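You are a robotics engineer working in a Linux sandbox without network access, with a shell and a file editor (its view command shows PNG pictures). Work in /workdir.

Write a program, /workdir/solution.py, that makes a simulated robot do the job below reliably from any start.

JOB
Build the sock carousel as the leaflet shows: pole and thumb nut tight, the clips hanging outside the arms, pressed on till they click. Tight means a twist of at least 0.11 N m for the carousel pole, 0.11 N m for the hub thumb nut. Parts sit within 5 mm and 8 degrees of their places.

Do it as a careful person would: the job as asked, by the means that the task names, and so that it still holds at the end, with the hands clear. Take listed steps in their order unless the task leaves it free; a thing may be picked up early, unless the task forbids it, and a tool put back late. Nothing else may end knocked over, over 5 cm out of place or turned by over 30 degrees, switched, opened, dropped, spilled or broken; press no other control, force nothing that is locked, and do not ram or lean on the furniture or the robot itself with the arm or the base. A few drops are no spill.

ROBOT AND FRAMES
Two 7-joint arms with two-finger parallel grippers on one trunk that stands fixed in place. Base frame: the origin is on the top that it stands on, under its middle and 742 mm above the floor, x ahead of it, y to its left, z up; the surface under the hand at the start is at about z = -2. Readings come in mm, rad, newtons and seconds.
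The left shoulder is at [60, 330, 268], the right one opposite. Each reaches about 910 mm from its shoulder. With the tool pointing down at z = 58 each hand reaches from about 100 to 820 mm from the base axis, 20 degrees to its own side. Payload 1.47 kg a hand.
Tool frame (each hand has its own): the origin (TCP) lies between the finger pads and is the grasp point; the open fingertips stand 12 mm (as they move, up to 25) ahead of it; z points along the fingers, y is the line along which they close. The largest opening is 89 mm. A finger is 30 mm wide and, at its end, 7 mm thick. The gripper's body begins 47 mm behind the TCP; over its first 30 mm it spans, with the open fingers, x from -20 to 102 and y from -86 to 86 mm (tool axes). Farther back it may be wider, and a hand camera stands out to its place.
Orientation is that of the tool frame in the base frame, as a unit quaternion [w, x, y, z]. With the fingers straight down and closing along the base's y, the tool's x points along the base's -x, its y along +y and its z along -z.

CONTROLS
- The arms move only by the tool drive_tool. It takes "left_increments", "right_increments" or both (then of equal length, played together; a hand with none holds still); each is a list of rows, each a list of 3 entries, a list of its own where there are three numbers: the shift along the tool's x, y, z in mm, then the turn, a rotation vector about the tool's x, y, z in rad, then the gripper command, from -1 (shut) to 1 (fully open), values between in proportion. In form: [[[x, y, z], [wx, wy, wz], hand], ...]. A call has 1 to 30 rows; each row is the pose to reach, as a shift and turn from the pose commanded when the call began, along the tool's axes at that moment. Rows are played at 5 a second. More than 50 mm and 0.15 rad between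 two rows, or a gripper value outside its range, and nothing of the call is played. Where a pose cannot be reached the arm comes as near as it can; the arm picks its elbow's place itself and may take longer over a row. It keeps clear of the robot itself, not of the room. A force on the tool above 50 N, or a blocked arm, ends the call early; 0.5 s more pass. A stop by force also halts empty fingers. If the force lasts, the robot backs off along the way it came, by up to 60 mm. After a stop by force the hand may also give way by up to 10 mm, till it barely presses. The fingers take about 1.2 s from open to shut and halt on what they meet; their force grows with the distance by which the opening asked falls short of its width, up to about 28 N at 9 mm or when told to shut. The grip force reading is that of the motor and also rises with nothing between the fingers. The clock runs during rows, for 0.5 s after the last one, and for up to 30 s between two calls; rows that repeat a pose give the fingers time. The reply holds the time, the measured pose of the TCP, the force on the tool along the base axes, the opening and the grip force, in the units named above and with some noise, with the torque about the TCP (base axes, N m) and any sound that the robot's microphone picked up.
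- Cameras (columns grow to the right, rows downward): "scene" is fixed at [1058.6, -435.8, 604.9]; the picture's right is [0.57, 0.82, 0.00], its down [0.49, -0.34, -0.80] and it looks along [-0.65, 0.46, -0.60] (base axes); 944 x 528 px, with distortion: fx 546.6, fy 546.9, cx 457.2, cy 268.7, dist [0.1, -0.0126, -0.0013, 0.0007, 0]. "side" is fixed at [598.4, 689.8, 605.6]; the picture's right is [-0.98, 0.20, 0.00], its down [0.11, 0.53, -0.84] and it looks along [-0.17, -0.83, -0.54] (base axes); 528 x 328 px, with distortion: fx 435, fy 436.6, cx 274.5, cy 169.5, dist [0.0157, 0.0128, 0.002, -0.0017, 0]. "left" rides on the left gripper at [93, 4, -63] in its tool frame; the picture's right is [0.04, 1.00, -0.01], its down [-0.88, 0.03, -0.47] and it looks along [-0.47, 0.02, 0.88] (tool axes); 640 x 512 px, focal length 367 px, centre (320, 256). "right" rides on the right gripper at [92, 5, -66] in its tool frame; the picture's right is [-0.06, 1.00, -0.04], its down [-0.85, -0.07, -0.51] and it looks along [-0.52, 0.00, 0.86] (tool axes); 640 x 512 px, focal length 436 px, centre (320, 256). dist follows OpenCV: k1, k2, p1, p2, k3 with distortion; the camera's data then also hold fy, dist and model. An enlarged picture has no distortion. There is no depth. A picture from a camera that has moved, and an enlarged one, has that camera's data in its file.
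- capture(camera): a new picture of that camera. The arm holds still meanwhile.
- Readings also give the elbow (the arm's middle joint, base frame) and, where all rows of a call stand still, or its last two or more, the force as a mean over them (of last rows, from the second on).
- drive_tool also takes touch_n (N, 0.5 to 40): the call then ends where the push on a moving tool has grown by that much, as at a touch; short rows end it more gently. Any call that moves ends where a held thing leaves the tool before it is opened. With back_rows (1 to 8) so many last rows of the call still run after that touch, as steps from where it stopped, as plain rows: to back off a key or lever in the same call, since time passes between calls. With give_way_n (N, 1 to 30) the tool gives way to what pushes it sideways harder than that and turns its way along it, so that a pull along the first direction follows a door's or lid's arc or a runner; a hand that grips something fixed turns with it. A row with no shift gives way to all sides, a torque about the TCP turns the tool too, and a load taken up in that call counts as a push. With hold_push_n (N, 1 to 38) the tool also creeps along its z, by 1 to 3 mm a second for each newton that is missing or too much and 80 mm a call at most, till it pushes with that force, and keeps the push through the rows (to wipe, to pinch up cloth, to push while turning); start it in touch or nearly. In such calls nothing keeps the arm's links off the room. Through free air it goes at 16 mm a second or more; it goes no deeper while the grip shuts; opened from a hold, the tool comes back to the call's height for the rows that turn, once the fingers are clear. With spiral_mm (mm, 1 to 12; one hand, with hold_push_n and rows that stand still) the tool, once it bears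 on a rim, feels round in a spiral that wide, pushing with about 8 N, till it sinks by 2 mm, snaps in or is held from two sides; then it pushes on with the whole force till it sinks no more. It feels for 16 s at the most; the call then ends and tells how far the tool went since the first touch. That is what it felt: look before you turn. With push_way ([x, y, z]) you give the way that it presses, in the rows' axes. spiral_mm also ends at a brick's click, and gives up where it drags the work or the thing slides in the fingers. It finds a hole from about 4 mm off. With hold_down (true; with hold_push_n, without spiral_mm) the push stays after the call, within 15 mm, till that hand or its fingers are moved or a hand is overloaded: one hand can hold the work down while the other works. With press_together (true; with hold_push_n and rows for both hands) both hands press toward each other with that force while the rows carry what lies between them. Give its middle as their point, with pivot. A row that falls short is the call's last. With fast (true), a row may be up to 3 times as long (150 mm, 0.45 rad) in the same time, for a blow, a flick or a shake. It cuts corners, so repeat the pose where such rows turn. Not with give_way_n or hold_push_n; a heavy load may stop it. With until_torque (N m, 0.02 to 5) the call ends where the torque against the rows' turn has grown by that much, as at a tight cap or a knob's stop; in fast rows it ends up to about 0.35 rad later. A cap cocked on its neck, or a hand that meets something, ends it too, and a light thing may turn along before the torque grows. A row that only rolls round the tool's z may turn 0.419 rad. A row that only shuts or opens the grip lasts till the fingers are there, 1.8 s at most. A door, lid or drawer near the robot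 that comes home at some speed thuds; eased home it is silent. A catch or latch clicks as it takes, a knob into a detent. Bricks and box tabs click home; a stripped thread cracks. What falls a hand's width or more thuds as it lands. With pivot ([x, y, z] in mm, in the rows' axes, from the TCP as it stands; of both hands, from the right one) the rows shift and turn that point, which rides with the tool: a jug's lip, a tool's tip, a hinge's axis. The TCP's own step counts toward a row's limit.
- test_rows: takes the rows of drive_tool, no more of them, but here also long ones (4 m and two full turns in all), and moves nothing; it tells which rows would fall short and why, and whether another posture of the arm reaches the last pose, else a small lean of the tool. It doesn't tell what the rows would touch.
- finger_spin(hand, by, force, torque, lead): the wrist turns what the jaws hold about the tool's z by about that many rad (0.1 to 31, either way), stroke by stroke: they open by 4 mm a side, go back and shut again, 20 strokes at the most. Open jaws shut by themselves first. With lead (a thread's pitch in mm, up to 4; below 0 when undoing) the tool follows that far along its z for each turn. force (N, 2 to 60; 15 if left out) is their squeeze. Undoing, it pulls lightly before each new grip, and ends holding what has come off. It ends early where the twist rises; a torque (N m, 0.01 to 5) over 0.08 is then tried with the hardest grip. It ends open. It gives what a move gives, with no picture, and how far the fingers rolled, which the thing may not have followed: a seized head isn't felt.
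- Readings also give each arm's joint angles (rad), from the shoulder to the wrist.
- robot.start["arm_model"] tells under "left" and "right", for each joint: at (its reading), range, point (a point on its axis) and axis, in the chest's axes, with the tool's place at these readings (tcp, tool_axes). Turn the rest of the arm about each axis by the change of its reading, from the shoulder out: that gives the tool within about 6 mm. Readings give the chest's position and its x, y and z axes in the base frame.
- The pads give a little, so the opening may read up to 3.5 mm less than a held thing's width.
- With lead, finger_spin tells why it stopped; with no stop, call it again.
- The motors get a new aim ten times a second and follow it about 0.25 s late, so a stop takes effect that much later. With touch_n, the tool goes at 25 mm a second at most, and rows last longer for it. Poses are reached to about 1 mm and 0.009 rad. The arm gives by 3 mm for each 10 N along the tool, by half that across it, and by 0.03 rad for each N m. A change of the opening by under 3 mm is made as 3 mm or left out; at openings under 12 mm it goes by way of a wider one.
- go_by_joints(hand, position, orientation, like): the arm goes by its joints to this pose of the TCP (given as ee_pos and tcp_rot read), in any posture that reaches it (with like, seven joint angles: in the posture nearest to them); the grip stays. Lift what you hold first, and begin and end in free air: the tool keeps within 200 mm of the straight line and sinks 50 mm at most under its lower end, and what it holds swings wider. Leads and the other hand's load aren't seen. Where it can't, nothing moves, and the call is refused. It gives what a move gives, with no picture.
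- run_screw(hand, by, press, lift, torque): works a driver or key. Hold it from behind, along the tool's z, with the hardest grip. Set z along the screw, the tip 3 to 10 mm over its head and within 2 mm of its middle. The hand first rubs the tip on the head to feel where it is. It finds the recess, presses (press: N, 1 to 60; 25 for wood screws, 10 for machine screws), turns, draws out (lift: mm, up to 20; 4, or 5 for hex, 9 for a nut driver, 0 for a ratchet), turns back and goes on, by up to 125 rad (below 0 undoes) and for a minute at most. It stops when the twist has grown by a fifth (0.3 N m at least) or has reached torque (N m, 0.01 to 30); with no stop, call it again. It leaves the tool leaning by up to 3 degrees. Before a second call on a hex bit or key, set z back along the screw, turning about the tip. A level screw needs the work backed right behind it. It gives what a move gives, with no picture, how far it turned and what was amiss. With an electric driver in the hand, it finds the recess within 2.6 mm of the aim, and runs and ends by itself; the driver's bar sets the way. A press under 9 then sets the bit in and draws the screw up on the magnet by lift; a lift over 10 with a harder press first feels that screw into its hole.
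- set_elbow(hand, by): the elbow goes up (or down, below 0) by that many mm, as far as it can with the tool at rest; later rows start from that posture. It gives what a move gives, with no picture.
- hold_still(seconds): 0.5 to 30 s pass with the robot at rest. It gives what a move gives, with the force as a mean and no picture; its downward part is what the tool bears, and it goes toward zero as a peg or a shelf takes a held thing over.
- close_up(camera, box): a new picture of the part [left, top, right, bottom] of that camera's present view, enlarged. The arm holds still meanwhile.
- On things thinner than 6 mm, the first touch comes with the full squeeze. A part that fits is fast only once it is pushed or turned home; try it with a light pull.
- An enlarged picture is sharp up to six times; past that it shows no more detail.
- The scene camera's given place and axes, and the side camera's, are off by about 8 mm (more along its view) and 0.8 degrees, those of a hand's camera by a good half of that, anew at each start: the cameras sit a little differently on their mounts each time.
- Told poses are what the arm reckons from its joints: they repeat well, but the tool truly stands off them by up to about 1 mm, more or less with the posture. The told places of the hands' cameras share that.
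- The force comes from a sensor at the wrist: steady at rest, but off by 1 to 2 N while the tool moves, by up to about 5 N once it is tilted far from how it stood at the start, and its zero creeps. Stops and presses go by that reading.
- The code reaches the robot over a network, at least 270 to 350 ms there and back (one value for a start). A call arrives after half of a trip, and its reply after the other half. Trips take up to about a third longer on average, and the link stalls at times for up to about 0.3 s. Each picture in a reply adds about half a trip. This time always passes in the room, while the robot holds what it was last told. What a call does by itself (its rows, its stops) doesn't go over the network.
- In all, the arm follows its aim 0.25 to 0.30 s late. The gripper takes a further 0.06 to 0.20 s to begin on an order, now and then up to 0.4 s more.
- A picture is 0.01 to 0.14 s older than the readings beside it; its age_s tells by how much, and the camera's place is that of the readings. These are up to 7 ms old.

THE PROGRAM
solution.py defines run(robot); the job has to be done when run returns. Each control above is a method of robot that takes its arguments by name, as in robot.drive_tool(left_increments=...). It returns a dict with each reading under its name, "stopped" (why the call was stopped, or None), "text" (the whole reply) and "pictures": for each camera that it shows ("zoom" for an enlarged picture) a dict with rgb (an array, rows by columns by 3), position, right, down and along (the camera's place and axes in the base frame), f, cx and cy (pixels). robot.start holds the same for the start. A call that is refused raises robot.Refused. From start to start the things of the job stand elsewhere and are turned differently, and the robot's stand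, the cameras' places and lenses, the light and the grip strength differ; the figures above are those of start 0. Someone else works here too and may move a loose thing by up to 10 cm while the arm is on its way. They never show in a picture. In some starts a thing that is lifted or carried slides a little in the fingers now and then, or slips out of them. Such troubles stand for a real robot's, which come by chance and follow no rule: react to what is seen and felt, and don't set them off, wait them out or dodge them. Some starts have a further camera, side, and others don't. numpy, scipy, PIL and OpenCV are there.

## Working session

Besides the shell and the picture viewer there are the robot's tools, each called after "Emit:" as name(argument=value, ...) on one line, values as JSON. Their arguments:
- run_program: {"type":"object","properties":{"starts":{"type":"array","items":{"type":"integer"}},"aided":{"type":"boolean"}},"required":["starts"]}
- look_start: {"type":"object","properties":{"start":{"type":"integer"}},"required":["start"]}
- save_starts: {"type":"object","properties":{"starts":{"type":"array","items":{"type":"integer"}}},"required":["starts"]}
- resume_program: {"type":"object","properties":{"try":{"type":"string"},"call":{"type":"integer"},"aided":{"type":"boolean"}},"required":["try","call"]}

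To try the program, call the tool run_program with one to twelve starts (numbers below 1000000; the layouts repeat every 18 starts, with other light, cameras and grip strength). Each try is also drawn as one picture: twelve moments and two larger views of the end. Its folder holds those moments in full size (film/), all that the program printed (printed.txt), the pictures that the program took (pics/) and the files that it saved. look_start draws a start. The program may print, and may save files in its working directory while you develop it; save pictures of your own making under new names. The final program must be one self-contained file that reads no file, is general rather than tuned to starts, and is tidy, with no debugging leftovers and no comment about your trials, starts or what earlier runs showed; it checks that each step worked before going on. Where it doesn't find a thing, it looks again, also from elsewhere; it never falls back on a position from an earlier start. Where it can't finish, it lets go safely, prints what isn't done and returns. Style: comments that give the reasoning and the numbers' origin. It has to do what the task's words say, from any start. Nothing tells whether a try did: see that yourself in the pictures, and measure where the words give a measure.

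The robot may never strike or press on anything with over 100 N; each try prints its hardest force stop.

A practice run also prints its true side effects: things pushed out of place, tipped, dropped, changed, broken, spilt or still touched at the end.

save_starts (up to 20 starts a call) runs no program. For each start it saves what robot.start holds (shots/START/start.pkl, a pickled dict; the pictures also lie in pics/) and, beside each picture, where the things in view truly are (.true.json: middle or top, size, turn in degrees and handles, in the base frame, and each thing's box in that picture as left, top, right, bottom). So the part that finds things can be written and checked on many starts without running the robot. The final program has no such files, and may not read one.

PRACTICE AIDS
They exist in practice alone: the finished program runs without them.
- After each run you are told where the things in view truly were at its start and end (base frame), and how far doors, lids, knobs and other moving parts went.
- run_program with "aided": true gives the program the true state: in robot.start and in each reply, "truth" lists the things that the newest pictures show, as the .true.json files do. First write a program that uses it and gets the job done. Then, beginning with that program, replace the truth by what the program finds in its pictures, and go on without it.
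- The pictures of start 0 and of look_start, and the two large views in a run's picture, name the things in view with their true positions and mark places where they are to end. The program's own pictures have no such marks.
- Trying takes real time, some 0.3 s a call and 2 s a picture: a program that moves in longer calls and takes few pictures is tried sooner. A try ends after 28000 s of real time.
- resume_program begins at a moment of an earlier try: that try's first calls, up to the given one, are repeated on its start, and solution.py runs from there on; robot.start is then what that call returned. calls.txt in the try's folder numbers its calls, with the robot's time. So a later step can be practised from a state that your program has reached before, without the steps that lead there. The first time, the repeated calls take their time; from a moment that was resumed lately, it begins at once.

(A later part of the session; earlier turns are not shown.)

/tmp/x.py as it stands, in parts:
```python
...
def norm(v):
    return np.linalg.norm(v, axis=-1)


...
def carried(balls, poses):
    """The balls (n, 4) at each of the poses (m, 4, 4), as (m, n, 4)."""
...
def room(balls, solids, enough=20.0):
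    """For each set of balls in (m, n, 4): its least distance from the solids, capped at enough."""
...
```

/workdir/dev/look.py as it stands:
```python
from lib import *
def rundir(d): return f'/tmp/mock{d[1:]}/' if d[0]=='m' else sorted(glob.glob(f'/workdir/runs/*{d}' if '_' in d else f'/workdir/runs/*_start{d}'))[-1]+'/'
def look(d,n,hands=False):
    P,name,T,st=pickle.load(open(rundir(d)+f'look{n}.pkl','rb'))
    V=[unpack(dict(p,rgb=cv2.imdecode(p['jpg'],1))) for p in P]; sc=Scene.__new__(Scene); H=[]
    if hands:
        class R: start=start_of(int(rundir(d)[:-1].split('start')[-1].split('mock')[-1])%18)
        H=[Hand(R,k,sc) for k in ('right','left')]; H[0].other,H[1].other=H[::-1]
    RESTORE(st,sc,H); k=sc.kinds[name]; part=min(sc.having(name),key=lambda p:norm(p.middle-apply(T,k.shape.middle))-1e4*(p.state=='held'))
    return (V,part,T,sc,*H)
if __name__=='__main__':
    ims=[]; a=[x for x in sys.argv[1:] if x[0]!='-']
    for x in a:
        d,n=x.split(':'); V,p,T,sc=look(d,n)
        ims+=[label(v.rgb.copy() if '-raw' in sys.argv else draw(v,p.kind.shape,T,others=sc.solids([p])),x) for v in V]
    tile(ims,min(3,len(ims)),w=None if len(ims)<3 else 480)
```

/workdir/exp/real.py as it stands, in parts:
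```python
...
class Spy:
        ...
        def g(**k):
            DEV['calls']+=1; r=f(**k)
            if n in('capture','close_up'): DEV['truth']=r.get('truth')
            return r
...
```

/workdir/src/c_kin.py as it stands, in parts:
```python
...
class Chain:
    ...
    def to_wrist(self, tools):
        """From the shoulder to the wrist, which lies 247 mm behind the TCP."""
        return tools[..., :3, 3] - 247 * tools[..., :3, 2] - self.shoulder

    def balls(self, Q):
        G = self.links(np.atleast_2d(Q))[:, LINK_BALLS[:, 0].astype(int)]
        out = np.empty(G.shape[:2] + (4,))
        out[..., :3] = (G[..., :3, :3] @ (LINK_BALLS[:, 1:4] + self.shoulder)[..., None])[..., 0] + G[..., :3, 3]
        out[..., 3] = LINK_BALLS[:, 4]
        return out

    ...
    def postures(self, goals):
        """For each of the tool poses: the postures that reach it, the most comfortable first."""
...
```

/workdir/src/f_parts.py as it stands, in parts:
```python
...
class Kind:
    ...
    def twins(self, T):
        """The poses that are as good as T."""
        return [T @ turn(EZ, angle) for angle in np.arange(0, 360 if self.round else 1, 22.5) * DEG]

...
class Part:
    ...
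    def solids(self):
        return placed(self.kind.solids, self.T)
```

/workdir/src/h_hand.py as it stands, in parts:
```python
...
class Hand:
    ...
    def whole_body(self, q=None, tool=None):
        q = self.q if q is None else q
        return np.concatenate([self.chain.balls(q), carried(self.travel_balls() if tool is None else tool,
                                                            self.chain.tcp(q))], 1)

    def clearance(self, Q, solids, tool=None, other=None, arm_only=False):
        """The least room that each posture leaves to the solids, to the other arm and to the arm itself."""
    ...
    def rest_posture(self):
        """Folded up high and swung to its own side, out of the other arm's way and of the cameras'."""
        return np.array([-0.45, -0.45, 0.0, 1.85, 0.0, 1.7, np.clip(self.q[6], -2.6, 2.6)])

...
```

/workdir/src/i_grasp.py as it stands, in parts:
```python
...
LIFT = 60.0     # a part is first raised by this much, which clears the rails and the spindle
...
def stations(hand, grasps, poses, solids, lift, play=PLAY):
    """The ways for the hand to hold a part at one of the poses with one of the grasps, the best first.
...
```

Emit:
run_program(starts=[16], aided=true)

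```text
start 16: the program ran to its end; ended at 1162 s after 658 calls; force stops 0; side effects: none; picture: runs/026_start16/film.png
truly, at the start (base frame, mm): arm hub middle [395.0, -293.0, 15.0], turned -82.0 degrees; hub cover middle [391.0, -178.0, 12.0], turned 99.0 degrees; carousel arm middle [320.0, -380.0, 12.0], turned -178.0 degrees; carousel arm middle [136.0, -153.0, 1.0], turned -80.0 degrees; carousel arm middle [234.0, -87.0, 5.0], turned 84.0 degrees; carousel arm middle [285.0, -241.0, 24.0], turned -174.0 degrees; carousel arm middle [289.0, -210.0, 24.0], turned 178.0 degrees; carousel arm middle [302.0, -171.0, 24.0], turned -7.0 degrees; carousel pole middle [728.0, -128.0, 22.0], turned 96.0 degrees; hub thumb nut middle [504.0, -132.0, 13.0], turned -76.0 degrees; sock clip middle [654.0, -284.0, 35.0], turned -84.0 degrees; sock clip middle [683.0, -293.0, 34.0], turned -94.0 degrees; sock clip middle [725.0, -276.0, 35.0], turned -84.0 degrees; sock clip middle [758.0, -283.0, 34.0], turned -88.0 degrees; sock clip middle [796.0, -269.0, 35.0], turned -84.0 degrees; sock clip middle [831.0, -265.0, 35.0], turned -84.0 degrees
truly, at the end (base frame, mm): arm hub middle [528.0, -253.0, 200.0], turned 110.0 degrees; hub cover middle [392.0, -178.0, 12.0], turned 99.0 degrees; carousel arm middle [469.0, -242.0, 211.0], turned 169.0 degrees; carousel arm middle [136.0, -153.0, 1.0], turned -80.0 degrees; carousel arm middle [586.0, -264.0, 211.0], turned -11.0 degrees; carousel arm middle [565.0, -207.0, 211.0], turned 51.0 degrees; carousel arm middle [488.0, -298.0, 211.0], turned -132.0 degrees; carousel arm middle [547.0, -310.0, 211.0], turned -72.0 degrees; carousel pole middle [528.0, -253.0, 135.0], turned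 -1.0 degrees; hub thumb nut middle [504.0, -132.0, 13.0], turned -76.0 degrees; sock clip middle [654.0, -284.0, 35.0], turned -84.0 degrees; sock clip middle [683.0, -293.0, 34.0], turned -94.0 degrees; sock clip middle [725.0, -277.0, 35.0], turned -84.0 degrees; sock clip middle [758.0, -283.0, 34.0], turned -88.0 degrees; sock clip middle [796.0, -269.0, 35.0], turned -84.0 degrees; sock clip middle [831.0, -265.0, 35.0], turned -84.0 degrees
 4.8]
    . 7.68 [0.4 0.5 4.2]
    . 6.08 [0.8 1.0 5.7]
    . 4.78 [-2.1 0.2 8.6]
    . 4.48 [-0.8 0.7 9.2]
  try (-1 0) H 4.98 of 15.0 [-0.8 0.7 9.2] at [-2.8 0.8]
    . -2.02 [-0.8 0.7 9.2]
  on arm H 4.98 [-0.8 0.7 9.2] 
    . 17.0 [0.0 0.0 0.0]
    . 14.6 [-0.3 -0.1 1.4]
    . 14.2 [-1.4 0.6 5.2]
    . 13.4 [-1.8 -0.2 8.7]
    . 11.4 [-1.5 -0.5 9.8]
    . 8.96 [-2.2 0.1 10.2]
    . 7.46 [-1.0 0.3 11.7]
    . 7.36 [-2.5 -0.3 16.2]
    . 7.36 [-2.7 -1.0 20.6]
    . 7.36 [-4.5 -1.4 25.1]
    . 7.36 [-4.1 -0.7 28.8]
    . 7.36 [-3.2 -0.1 32.2]
    . 7.36 [-3.2 -0.8 36.1]
    . 7.36 [-3.5 0.2 38.8]
  pressed arm H -0.64 [-3.5 0.2 38.8] 
  refit [0.4 0.1 -0.4] [0.2 0.1 -1.8] 0.60 1205
  seat arm fast 0.87 H -0.50 aside 0.56 angle 2.78 #38 c569 E[ 1.  -0.5 -0.5] 1/0
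  refit [-0.1 0.0 0.3] [-0.6 1.0 -0.7] 0.72 1312
== done arm t 962 real 1796
inspect arm 3 0.72 moved 0.17 0.02 [135.7 -153.0 0.9] up 0.02 #39 c575 E[-0.3  0.  -0.1] 89/90
Setback: there is no way to take the arm.
  refit [0.2 0.1 -0.1] [-0.2 -0.2 -0.1] 0.67 1331
  refit [0.0 -0.0 -0.0] [0.1 -0.0 0.0] 0.67 1327
inspect arm 3 0.69 moved 0.13 0.01 [135.7 -153.0 0.8] up 0.01 #40 c589 E[-0.3 -0.  -0.2] 90/90
Setback: there is no way to take the arm.
  refit [-0.1 0.0 0.2] [-0.2 0.0 -0.1] 0.68 1330
  refit [0.0 -0.0 -0.0] [0.0 -0.0 0.0] 0.68 1330
inspect arm 3 0.69 moved 0.28 0.01 [135.8 -153.0 1.1] up 0.02 #41 c603 E[-0.2 -0.   0.1] 89/90
Setback: there is no way to take the arm.
  refit [0.1 0.2 0.1] [-0.3 0.1 -0.1] 0.69 1321
  refit [0.0 -0.0 -0.0] [-0.0 0.0 -0.0] 0.69 1320
inspect arm 3 0.70 moved 0.14 0.00 [135.8 -153.0 0.9] up 0.01 #42 c617 E[-0.2  0.  -0.1] 89/90
Setback: there is no way to take the arm.
  refit [0.0 -0.1 0.0] [-0.4 -0.1 -0.1] 0.68 1357
  refit [-0.0 -0.0 -0.0] [-0.0 0.0 0.0] 0.68 1358
inspect arm 3 0.80 moved 0.19 0.01 [135.7 -152.8 1.0] up 0.01 #43 c630 E[-0.3  0.2  0. ] 90/90
Setback: there is no way to take the arm.
  refit [0.0 -0.1 -0.2] [-0.0 -0.1 -0.1] 0.70 1363
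  refit [0.0 0.0 -0.0] [0.1 -0.0 0.0] 0.70 1363
inspect arm 3 0.76 moved 0.17 0.00 [135.7 -152.8 0.9] up 0.00 #44 c643 E[-0.3  0.2 -0.1] 90/90
Setback: there is no way to take the arm.
  refit [-0.1 -0.0 0.0] [-0.3 0.1 -0.1] 0.67 1320
  refit [0.0 0.0 -0.0] [-0.1 0.1 -0.1] 0.68 1322
inspect arm 3 0.69 moved 0.24 0.00 [135.7 -152.9 0.7] up 0.01 #45 c657 E[-0.3  0.1 -0.3] 90/90
Setback: there is no way to take the arm.
Not finished: there is no way to take the arm. Not fitted: 1 x arm, 1 x cover, 1 x nut, 6 x clip
```

```bash
cd /workdir; grep -v "^    \.\|^found\|refit" runs/026_start16/printed.txt | cut -c1-165 | head -95; cut -c1-400 dev/mockall.txt | sed 's/Setback: there is no way to take the/NOWAY/g'
```

```text
cal 8 0.91 [-0.9 -3.5 5.6] pole 209.6
base 0.86 [528.2 -252.8 6.3]
inspect pole 3 0.67 moved 1.13 0.02 [728.9 -127.9 21.8] up 0.00 #1 c73 E[ 0.9  0.1 -0.2] 90/90
seize pole right cost 1.34 grasp [21.6 0.0 59.0] [-1.0 0.0 -0.0] [-0.0 0.0 1.0] w 16.9 tool z [0.0 -0.0 -1.0]
  still there 0.82 55 [0.1 -0.1 0.0]
  shut [0.1 0.2 -0.6] gap 16.9 [-0.5 -0.2 1.8]
  hold pole 0.69 [0.0 -0.0 0.1] 0.14 slid 0.72 [4.1 -0.1 2.6] 1.18 #2 c81 E[0.5 0.4 0.2] 90/90
put pole 0.25 tool z [-0.4 0.9 -0.0] q [-0.3 1.1 0.0 1.4 1.0 2.0 -2.6]
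  hold pole 0.59 [0.0 0.2 0.2] 0.40 slid 0.63 [-4.0 0.3 -3.8] 1.33 #3 c86 E[-0.6 -0.2  0. ] 0/0
  hold pole 0.55 [-0.0 -0.1 -0.2] 0.18 slid 0.60 [-3.9 -0.0 -4.6] 1.94 #4 c88 E[-0.   0.1  0.7] 0/1
  try (0 0) H 4.50 of 13.3 [-4.7 -0.4 4.7] at [0.0 -0.4]
  on pole H 4.50 [-4.7 -0.4 4.7] 
  seat pole set 0.71 H 6.45 aside 0.58 angle 0.21 #5 c105 E[ 0.8 -0.8  2.7] 0/0
  spin None 16.0 [0.1 -0.2 -2.6] -0.46
  spin the twist at the wrist rose to the torque asked for 4.52 [0.4 -0.2 -3.5] 0.10
    twist 0.16 [-0.4 0.1 7.9]
    twist 0.08 [-0.4 0.3 8.0]
    twist 0.12 [-0.3 -0.5 8.0]
    twist 0.14 [-0.4 0.1 8.2]
    twist 0.17 [1.5 -0.7 7.6]
    twist 0.17 [0.5 -0.3 6.6]
    twist 0.17 [0.2 -0.1 6.6]
    twist 0.16 [0.3 -0.3 6.5]
    twist 0.14 [0.4 0.0 6.5]
    twist 0.17 [-0.1 -0.4 6.5]
    twist 0.14 [1.2 0.4 4.5]
    twist 0.16 [-0.5 -1.6 6.3]
    twist 0.18 [0.5 0.1 5.1]
    twist 0.11 [-2.1 -0.5 6.0]
    twist 0.17 [0.5 0.1 4.9]
    twist 0.17 [0.4 0.1 5.0]
    twist 0.21 [0.8 0.3 5.1]
  seat pole fast 0.71 H 2.32 aside 0.55 angle 0.18 #6 c144 E[ 1.1 -0.4  2.5] 0/0
== done pole t 344 real 581
inspect hub 3 0.94 moved 0.59 0.00 [395.9 -293.7 15.2] up 1.00 #7 c152 E[ 0.9 -0.7  0.2] 0/0
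seize hub right cost 1.26 grasp [-0.0 0.0 25.7] [0.0 0.0 -1.0] [1.0 0.0 0.0] w 52.6 tool z [0.0 -0.0 -1.0]
  still there 0.92 192 [0.0 0.3 0.3]
  shut [-0.3 -0.1 -0.4] gap 51.8 [-0.1 -0.4 0.1]
  hold hub 0.61 [0.4 0.1 -0.1] 0.32 slid 0.62 [0.5 0.1 -0.3] 0.34 #8 c160 E[ 0.5 -0.2 -0.3] 0/0
put hub 0.20 tool z [0.0 -0.0 -1.0] q [0.2 0.0 0.0 2.0 -0.0 1.1 0.5]
  hold hub 0.61 [0.4 -0.3 0.1] 0.21 slid 0.62 [0.5 -0.3 0.0] 0.30 #9 c164 E[ 0.6  0.3 -0.1] 0/0
  hold hub 0.61 [-0.0 0.0 0.1] 0.14 slid 0.61 [-0.0 0.0 0.2] 0.13 #10 c166 E[ 0.2 -0.5 -0.2] 0/0
  try (0 0) H 37.8 of 50.3 [-1.7 -0.2 6.4] at [0.1 0.3]
  try (1 0) H 38.1 of 50.3 [-1.2 -0.2 3.6] at [1.4 0.4]
  try (-1 0) H 0.35 of 50.3 [0.3 -0.1 1.3] at [-0.4 0.3]
  on hub H 0.35 [0.3 -0.1 1.3] 
  seat hub fast 0.95 H 0.43 aside 0.35 angle 0.34 #11 c219 E[ 1.  -0.2 -0. ] 0/0
== done hub t 447 real 756
inspect arm 3 0.68 moved 1.16 0.02 [321.1 -380.7 11.3] up -0.01 #12 c225 E[ 1.1 -0.7 -0.7] 91/90
seize arm right cost 3.21 grasp [53.3 24.5 4.7] [0.3 -1.0 0.0] [-1.0 -0.3 0.0] w 9.40 tool z [-0.3 -0.0 -1.0]
  still there 0.80 92 [0.0 0.3 0.3]
  shut [-0.2 -0.1 -0.1] gap 9.70 [-0.3 -0.4 -0.3]
  hold arm 0.75 [0.2 -0.2 -0.1] 0.22 slid 0.76 [0.4 -0.2 -0.3] 0.30 #13 c233 E[ 0.  -0.1 -0.2] 91/91
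put arm 0.26 tool z [-0.1 1.0 0.0] q [-0.4 0.4 -0.0 2.2 1.1 1.8 -1.0]
  hold arm 0.69 [-0.2 -0.3 -0.4] 0.28 slid 0.66 [0.6 -0.1 -2.2] 6.62 #14 c236 E[0.8 0.8 0. ] 0/0
  hold arm 0.73 [-0.1 0.1 0.1] 0.14 slid 0.67 [0.4 0.2 -0.8] 5.49 #15 c238 E[ 0.7 -0.   0. ] 0/0
  try (0 0) H 4.81 of 15.0 [-0.8 0.2 9.7] at [-0.9 -0.7]
  on arm H 4.81 [-0.8 0.2 9.7] 
  pressed arm H -0.66 [-2.5 -0.1 38.8] 
  seat arm fast 0.92 H -0.32 aside 0.34 angle 0.75 #16 c278 E[ 0.9  0.1 -0.1] 3/3
== done arm t 531 real 921
inspect arm 3 0.74 moved 0.99 0.02 [135.6 -152.7 1.0] up -0.01 #17 c285 E[-0.4  0.3 -0. ] 91/90
Setback: there is no way to take the arm.
inspect arm 3 0.67 moved 0.26 0.02 [135.8 -152.8 1.0] up 0.00 #18 c299 E[-0.2  0.2 -0. ] 90/90
Setback: there is no way to take the arm.
inspect arm 3 0.81 moved 6.73 0.12 [235.0 -87.2 4.0] up 0.99 #19 c314 E[ 1.  -0.2 -1. ] 9/9
seize arm right cost 1.08 grasp [21.7 0.0 26.9] [-0.3 0.0 -1.0] [1.0 0.0 -0.3] w 11.3 tool z [-0.0 -0.4 -0.9]
  still there 0.84 64 [-0.3 0.5 0.2]
  shut [-0.5 0.9 -0.3] gap 11.2 [0.3 -0.1 0.5]
  hold arm 0.77 [0.1 0.1 -0.3] 0.14 slid 0.78 [0.3 0.1 -0.5] 0.11 #20 c322 E[ 0.2  0.3 -0.8] 9/10
put arm 0.27 tool z [-0.3 0.1 -1.0] q [0.1 0.3 0.0 1.5 0.1 1.5 0.3]
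  hold arm 0.72 [0.2 -0.1 -0.0] 0.06 slid 0.75 [-0.8 -0.0 -3.1] 2.43 #21 c326 E[ 0.5 -0.9  0.4] 0/0
  hold arm 0.77 [0.1 -0.1 0.1] 0.10 slid 0.72 [-0.2 -0.0 -1.3] 0.81 #22 c328 E[ 1.  -0.8  0.1] 0/0
  try (0 0) H 8.11 of 15.0 [0.1 -1.0 9.4] at [1.1 0.3]
  on arm H 6.61 [0.7 -0.1 11.7] 
  pressed arm H -0.71 [-0.2 -0.4 38.3] 
  seat arm fast 0.92 H 0.01 aside 0.74 angle 2.04 #23 c366 E[ 0.7 -0.4  0.1] 2/2
== done arm t 676 real 1180
inspect arm 3 0.87 moved 0.88 0.06 [302.3 -170.5 23.9] up 1.00 #24 c374 E[ 0.3  0.5 -0.1] 3/3
seize arm right cost 1.39 grasp [27.1 0.0 25.4] [-0.3 0.0 -1.0] [1.0 0.0 -0.3] w 11.3 tool z [-0.2 0.0 -1.0]
  still there 0.79 69 [0.6 0.3 0.1]
  shut [-1.0 -0.2 -0.2] gap 11.2 [-0.3 -0.1 0.6]
  hold arm 0.55 [0.1 -0.0 -0.0] 0.46 slid 0.76 [1.2 -0.1 0.6] 0.61 #25 c382 E[ 1.7  0.3 -0.1] 4/3
put arm 0.21 tool z [-0.1 0.3 -1.0] q [-0.0 0.1 0.0 1.9 0.3 1.2 1.1]
  hold arm 0.67 [-0.1 -0.0 -0.0] 0.40 slid 0.72 [-0.7 0.0 -1.4] 1.32 #26 c386 E[ 0.8 -1.6 -0. ] 0/1
  hold arm 0.70 [-0.2 -0.0 -0.0] 0.20 slid 0.70 [-0.3 -0.0 -0.2] 0.08 #27 c388 E[ 1.  -1.1  0.3] 0/1
  try (0 0) H 7.49 of 15.0 [-0.7 -0.5 10.0] at [0.9 0.3]
  on arm H 6.39 [-1.4 0.3 11.8] 
  pressed arm H -0.39 [-3.1 -1.0 39.1] 
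  seat arm fast 0.91 H -0.49 aside 0.44 angle 1.45 #28 c427 E[ 0.8 -0.  -0.2] 1/1
== done arm t 762 real 1363
inspect arm 3 0.84 moved 0.91 0.03 [289.8 -209.6 23.9] up 1.00 #29 c435 E[ 0.8  0.4 -0.1] 0/0
seize arm right cost 1.69 grasp [40.1 0.0 26.9] [0.3 0.0 -1.0] [-1.0 0.0 -0.3] w 11.3 tool z [-0.3 0.0 -1.0]
  still there 0.80 87 [0.3 0.1 0.3]
  shut [-0.2 -0.1 0.1] gap 11.2 [-0.4 0.0 0.1]
36 The carousel is built. | sim 1386 s, cpu 99 s, 169 pics, 714 calls, H []
37 !!BUMP drive -5.53 [354.1 -324.9 96.5] | !!BUMP go -5.53 [354.1 -324.9 96.5] | The carousel is built. | sim 1397 s, cpu 95 s, 169 pics, 700 calls, H []
38 NOWAY clip. | NOWAY clip. | NOWAY clip. | NOWAY clip. | NOWAY clip. | NOWAY clip. | NOWAY clip. | NOWAY clip. | NOWAY 
39 NOWAY arm. | NOWAY arm. | NOWAY arm. | NOWAY arm. | NOWAY arm. | NOWAY arm. | NOWAY arm. | NOWAY arm. | NOWAY arm. | N
40 NOWAY arm. | NOWAY arm. | NOWAY arm. | NOWAY arm. | NOWAY arm. | NOWAY arm. | NOWAY arm. | NOWAY arm. | NOWAY arm. | N
41 !!BUMP drive -2.49 [613.7 -403.3 135.9] | !!BUMP go -2.49 [613.7 -403.3 135.9] | The carousel is built. | sim 1423 s, cpu 113 s, 172 pics, 726 calls, H []
43 The carousel is built. | sim 1323 s, cpu 97 s, 169 pics, 679 calls, H []
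44 The carousel is built. | sim 1406 s, cpu 117 s, 169 pics, 732 calls, H []
46 NOWAY arm. | NOWAY arm. | NOWAY arm. | NOWAY arm. | NOWAY arm. | NOWAY arm. | NOWAY arm. | NOWAY arm. | NOWAY arm. | N
47 NOWAY nut. | NOWAY nut. | NOWAY nut. | NOWAY nut. | NOWAY nut. | NOWAY nut. | NOWAY nut. | Not finished: there is no way to take the nut. Not fitted: 1 x nut, 6 x clip | sim 955 s,
49 The carousel is built. | sim 1391 s, cpu 86 s, 169 pics, 701 calls, H []
50 NOWAY clip. | NOWAY clip. | NOWAY clip. | NOWAY clip. | NOWAY clip. | NOWAY clip. | NOWAY clip. | NOWAY clip. | NOWAY 
51 NOWAY nut. | NOWAY nut. | NOWAY nut. | NOWAY nut. | NOWAY nut. | NOWAY nut. | NOWAY nut. | Not finished: there is no way to take the nut. Not fitted: 1 x nut, 6 x clip | sim 938 s,
```

```bash
cd /workdir && cat > dev/why.py <<'EOF'
from look import *
from collections import Counter
def last(d):
    f=f'dev/mock{d[1:]}.txt' if d[0]=='m' else rundir(d)+'log.txt'
    return [l for l in open(f) if l.startswith('inspect')][-1].split('#')[1].split()[0]
for x in sys.argv[1:]:
    d,n=(x+':').split(':')[:2]; n=n or last(d)
    V,p,T,sc,R,L=look(d,n,True); p.T=T; k=p.kind; S=sc.solids([p]); print('--',d,n,k.name,p.middle,p.T[:3,2],'table %.1f'%sc.table)
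    GG=[(g,t@g.T) for g in k.grasps for t in k.twins(p.T)]; tools=np.array([t for g,t in GG]); W=np.array([g.width for g,t in GG])
    for h in (R,L):
        a=norm(h.chain.to_wrist(tools))<725; fr=np.full(len(a),-9.)
        if not a.any(): continue
        for w in set(W): m=a&(W==w); fr[m]=np.minimum(*[room(carried(h.balls(w+e,True),tools[m]),S,6) for e in (0,4.5)])
        b=fr>1; P=h.chain.postures(tools[b]) if b.any() else []; I=[i for i,q in zip(np.flatnonzero(b),P) for _ in q]; Q=np.array([x for q in P for x in q])
        print(h.name,'reach',a.sum(),'free',b.sum(),'best %.1f'%fr.max(),'ik',len(set(I)),end=' ')
        if len(Q):
            c=h.clearance(Q,S,h.balls(40),h.other.whole_body(h.other.rest_posture()),True); j=c.argmax(); B=h.chain.balls(Q[j])[:,7:]
            print('arm clear',(c>12).sum(),'best %.1f'%c[j],Q[j],tools[I[j]][:3,2],[(s.half,'%.0f'%r) for s in S for r in room(B,[s],40) if r<15][:2],end=' ')
            print('picks',len(stations(h,k.grasps,k.twins(p.T),S,LIFT,4.5)),end='')
        print()
EOF
./py dev/why.py 026_start16:45 m38 m39 m40 m46 m47 m50 m51; ./py dev/look.py 026_start16:6 026_start16:45; grep -A1 "^roll" runs/021_start16/printed.txt | cut -c1-200 | head -8
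```

```text
-- 026_start16 45 arm [ 135.71 -152.91    0.74] [0.98 0.18 0.01] table -3.1
right reach 4886 free 0 best 0.3 ik 0 
left reach 3414 free 0 best 0.3 ik 0 
-- m38 82 clip [ 843.97 -419.97   39.16] [-0.04 -0.02  1.  ] table 0.0
right reach 350 free 6 best 2.5 ik 2 arm clear 0 best -12.6 [ 0.09  0.98 -0.3   1.24  0.61  0.43  2.71] [ 0.54 -0.01 -0.84] [(array([47.94,  5.81,  4.84]), '1'), (array([2.42, 2.42, 3.87]), '-0')] picks 0
-- m39 45 arm [ 149.99 -277.05   -0.83] [-0.95 -0.09 -0.3 ] table -8.8
right reach 4800 free 0 best -0.4 ik 0 
left reach 2360 free 0 best -0.4 ik 0 
-- m40 45 arm [ 324.02 -328.99    8.09] [-0.98  0.19  0.01] table -6.7
right reach 4904 free 0 best -2.5 ik 0 
left reach 1816 free 0 best -2.5 ik 0 
-- m46 45 arm [ 342.01 -483.02    9.13] [-0.48 -0.88  0.01] table -5.4
right reach 4870 free 0 best -2.7 ik 0 
left reach 686 free 0 best -5.9 ik 0 
-- m47 53 nut [ 780.97 -224.      6.09] [ 0.06 -0.03 -1.  ] table -2.9
right reach 2014 free 6 best 1.7 ik 6 arm clear 8 best 40.0 [ 0.17  1.24 -0.    0.69 -0.04  1.16  1.93] [ 0.06 -0.03 -1.  ] [] picks 8
left reach 262 free 0 best -5.1 ik 0 
-- m50 86 clip [ 793.95 -405.01   28.16] [0. 0. 1.] table -8.0
right reach 396 free 0 best -0.1 ik 0 
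-- m51 53 nut [699.02  44.04   3.02] [ 0.06 -0.    1.  ] table -6.1
right reach 1450 free 0 best -1.3 ik 0 
left reach 2208 free 18 best 3.8 ik 18 arm clear 8 best 34.3 [0.4  1.14 0.   0.84 0.02 1.22 2.25] [-0.06  0.   -1.  ] [] picks 8
roll -0.02 [67.0, 4.0]
-0.12   -0.14   -0.13   -0.12  [72.0, 4.0] -0.12   -0.11   -0.10   -0.02  [76.0, 4.0] -0.10   -0.11   -0.10   -0.11  [81.0, 4.0] -0.07   -0.07   -0.06   -0.06  [85.0, 4.0] 
--
roll -0.02 [73.0, 4.0]
-0.10   -0.10   -0.11   -0.09  [77.0, 4.0] -0.12   -0.10   -0.08   -0.10  [82.0, 4.0] -0.08   -0.06   -0.06   -0.07  [87.0, 4.0] -0.05   -0.06   -0.05   -0.04  [91.0, 4.0] 
roll 0.04 [91.0, 4.0]
0.06   0.06   0.07   0.08  [82.0, 4.0] 0.09   0.12   0.12   0.14  [73.0, 4.0] 0.16   0.16   0.17   0.19  [64.0, 4.0] 0.20   0.20   0.25   0.24  [56.0, 4.0] 0.28   0.28   0.30   0.28  [48.0, 4.0] 0.28 
--
```

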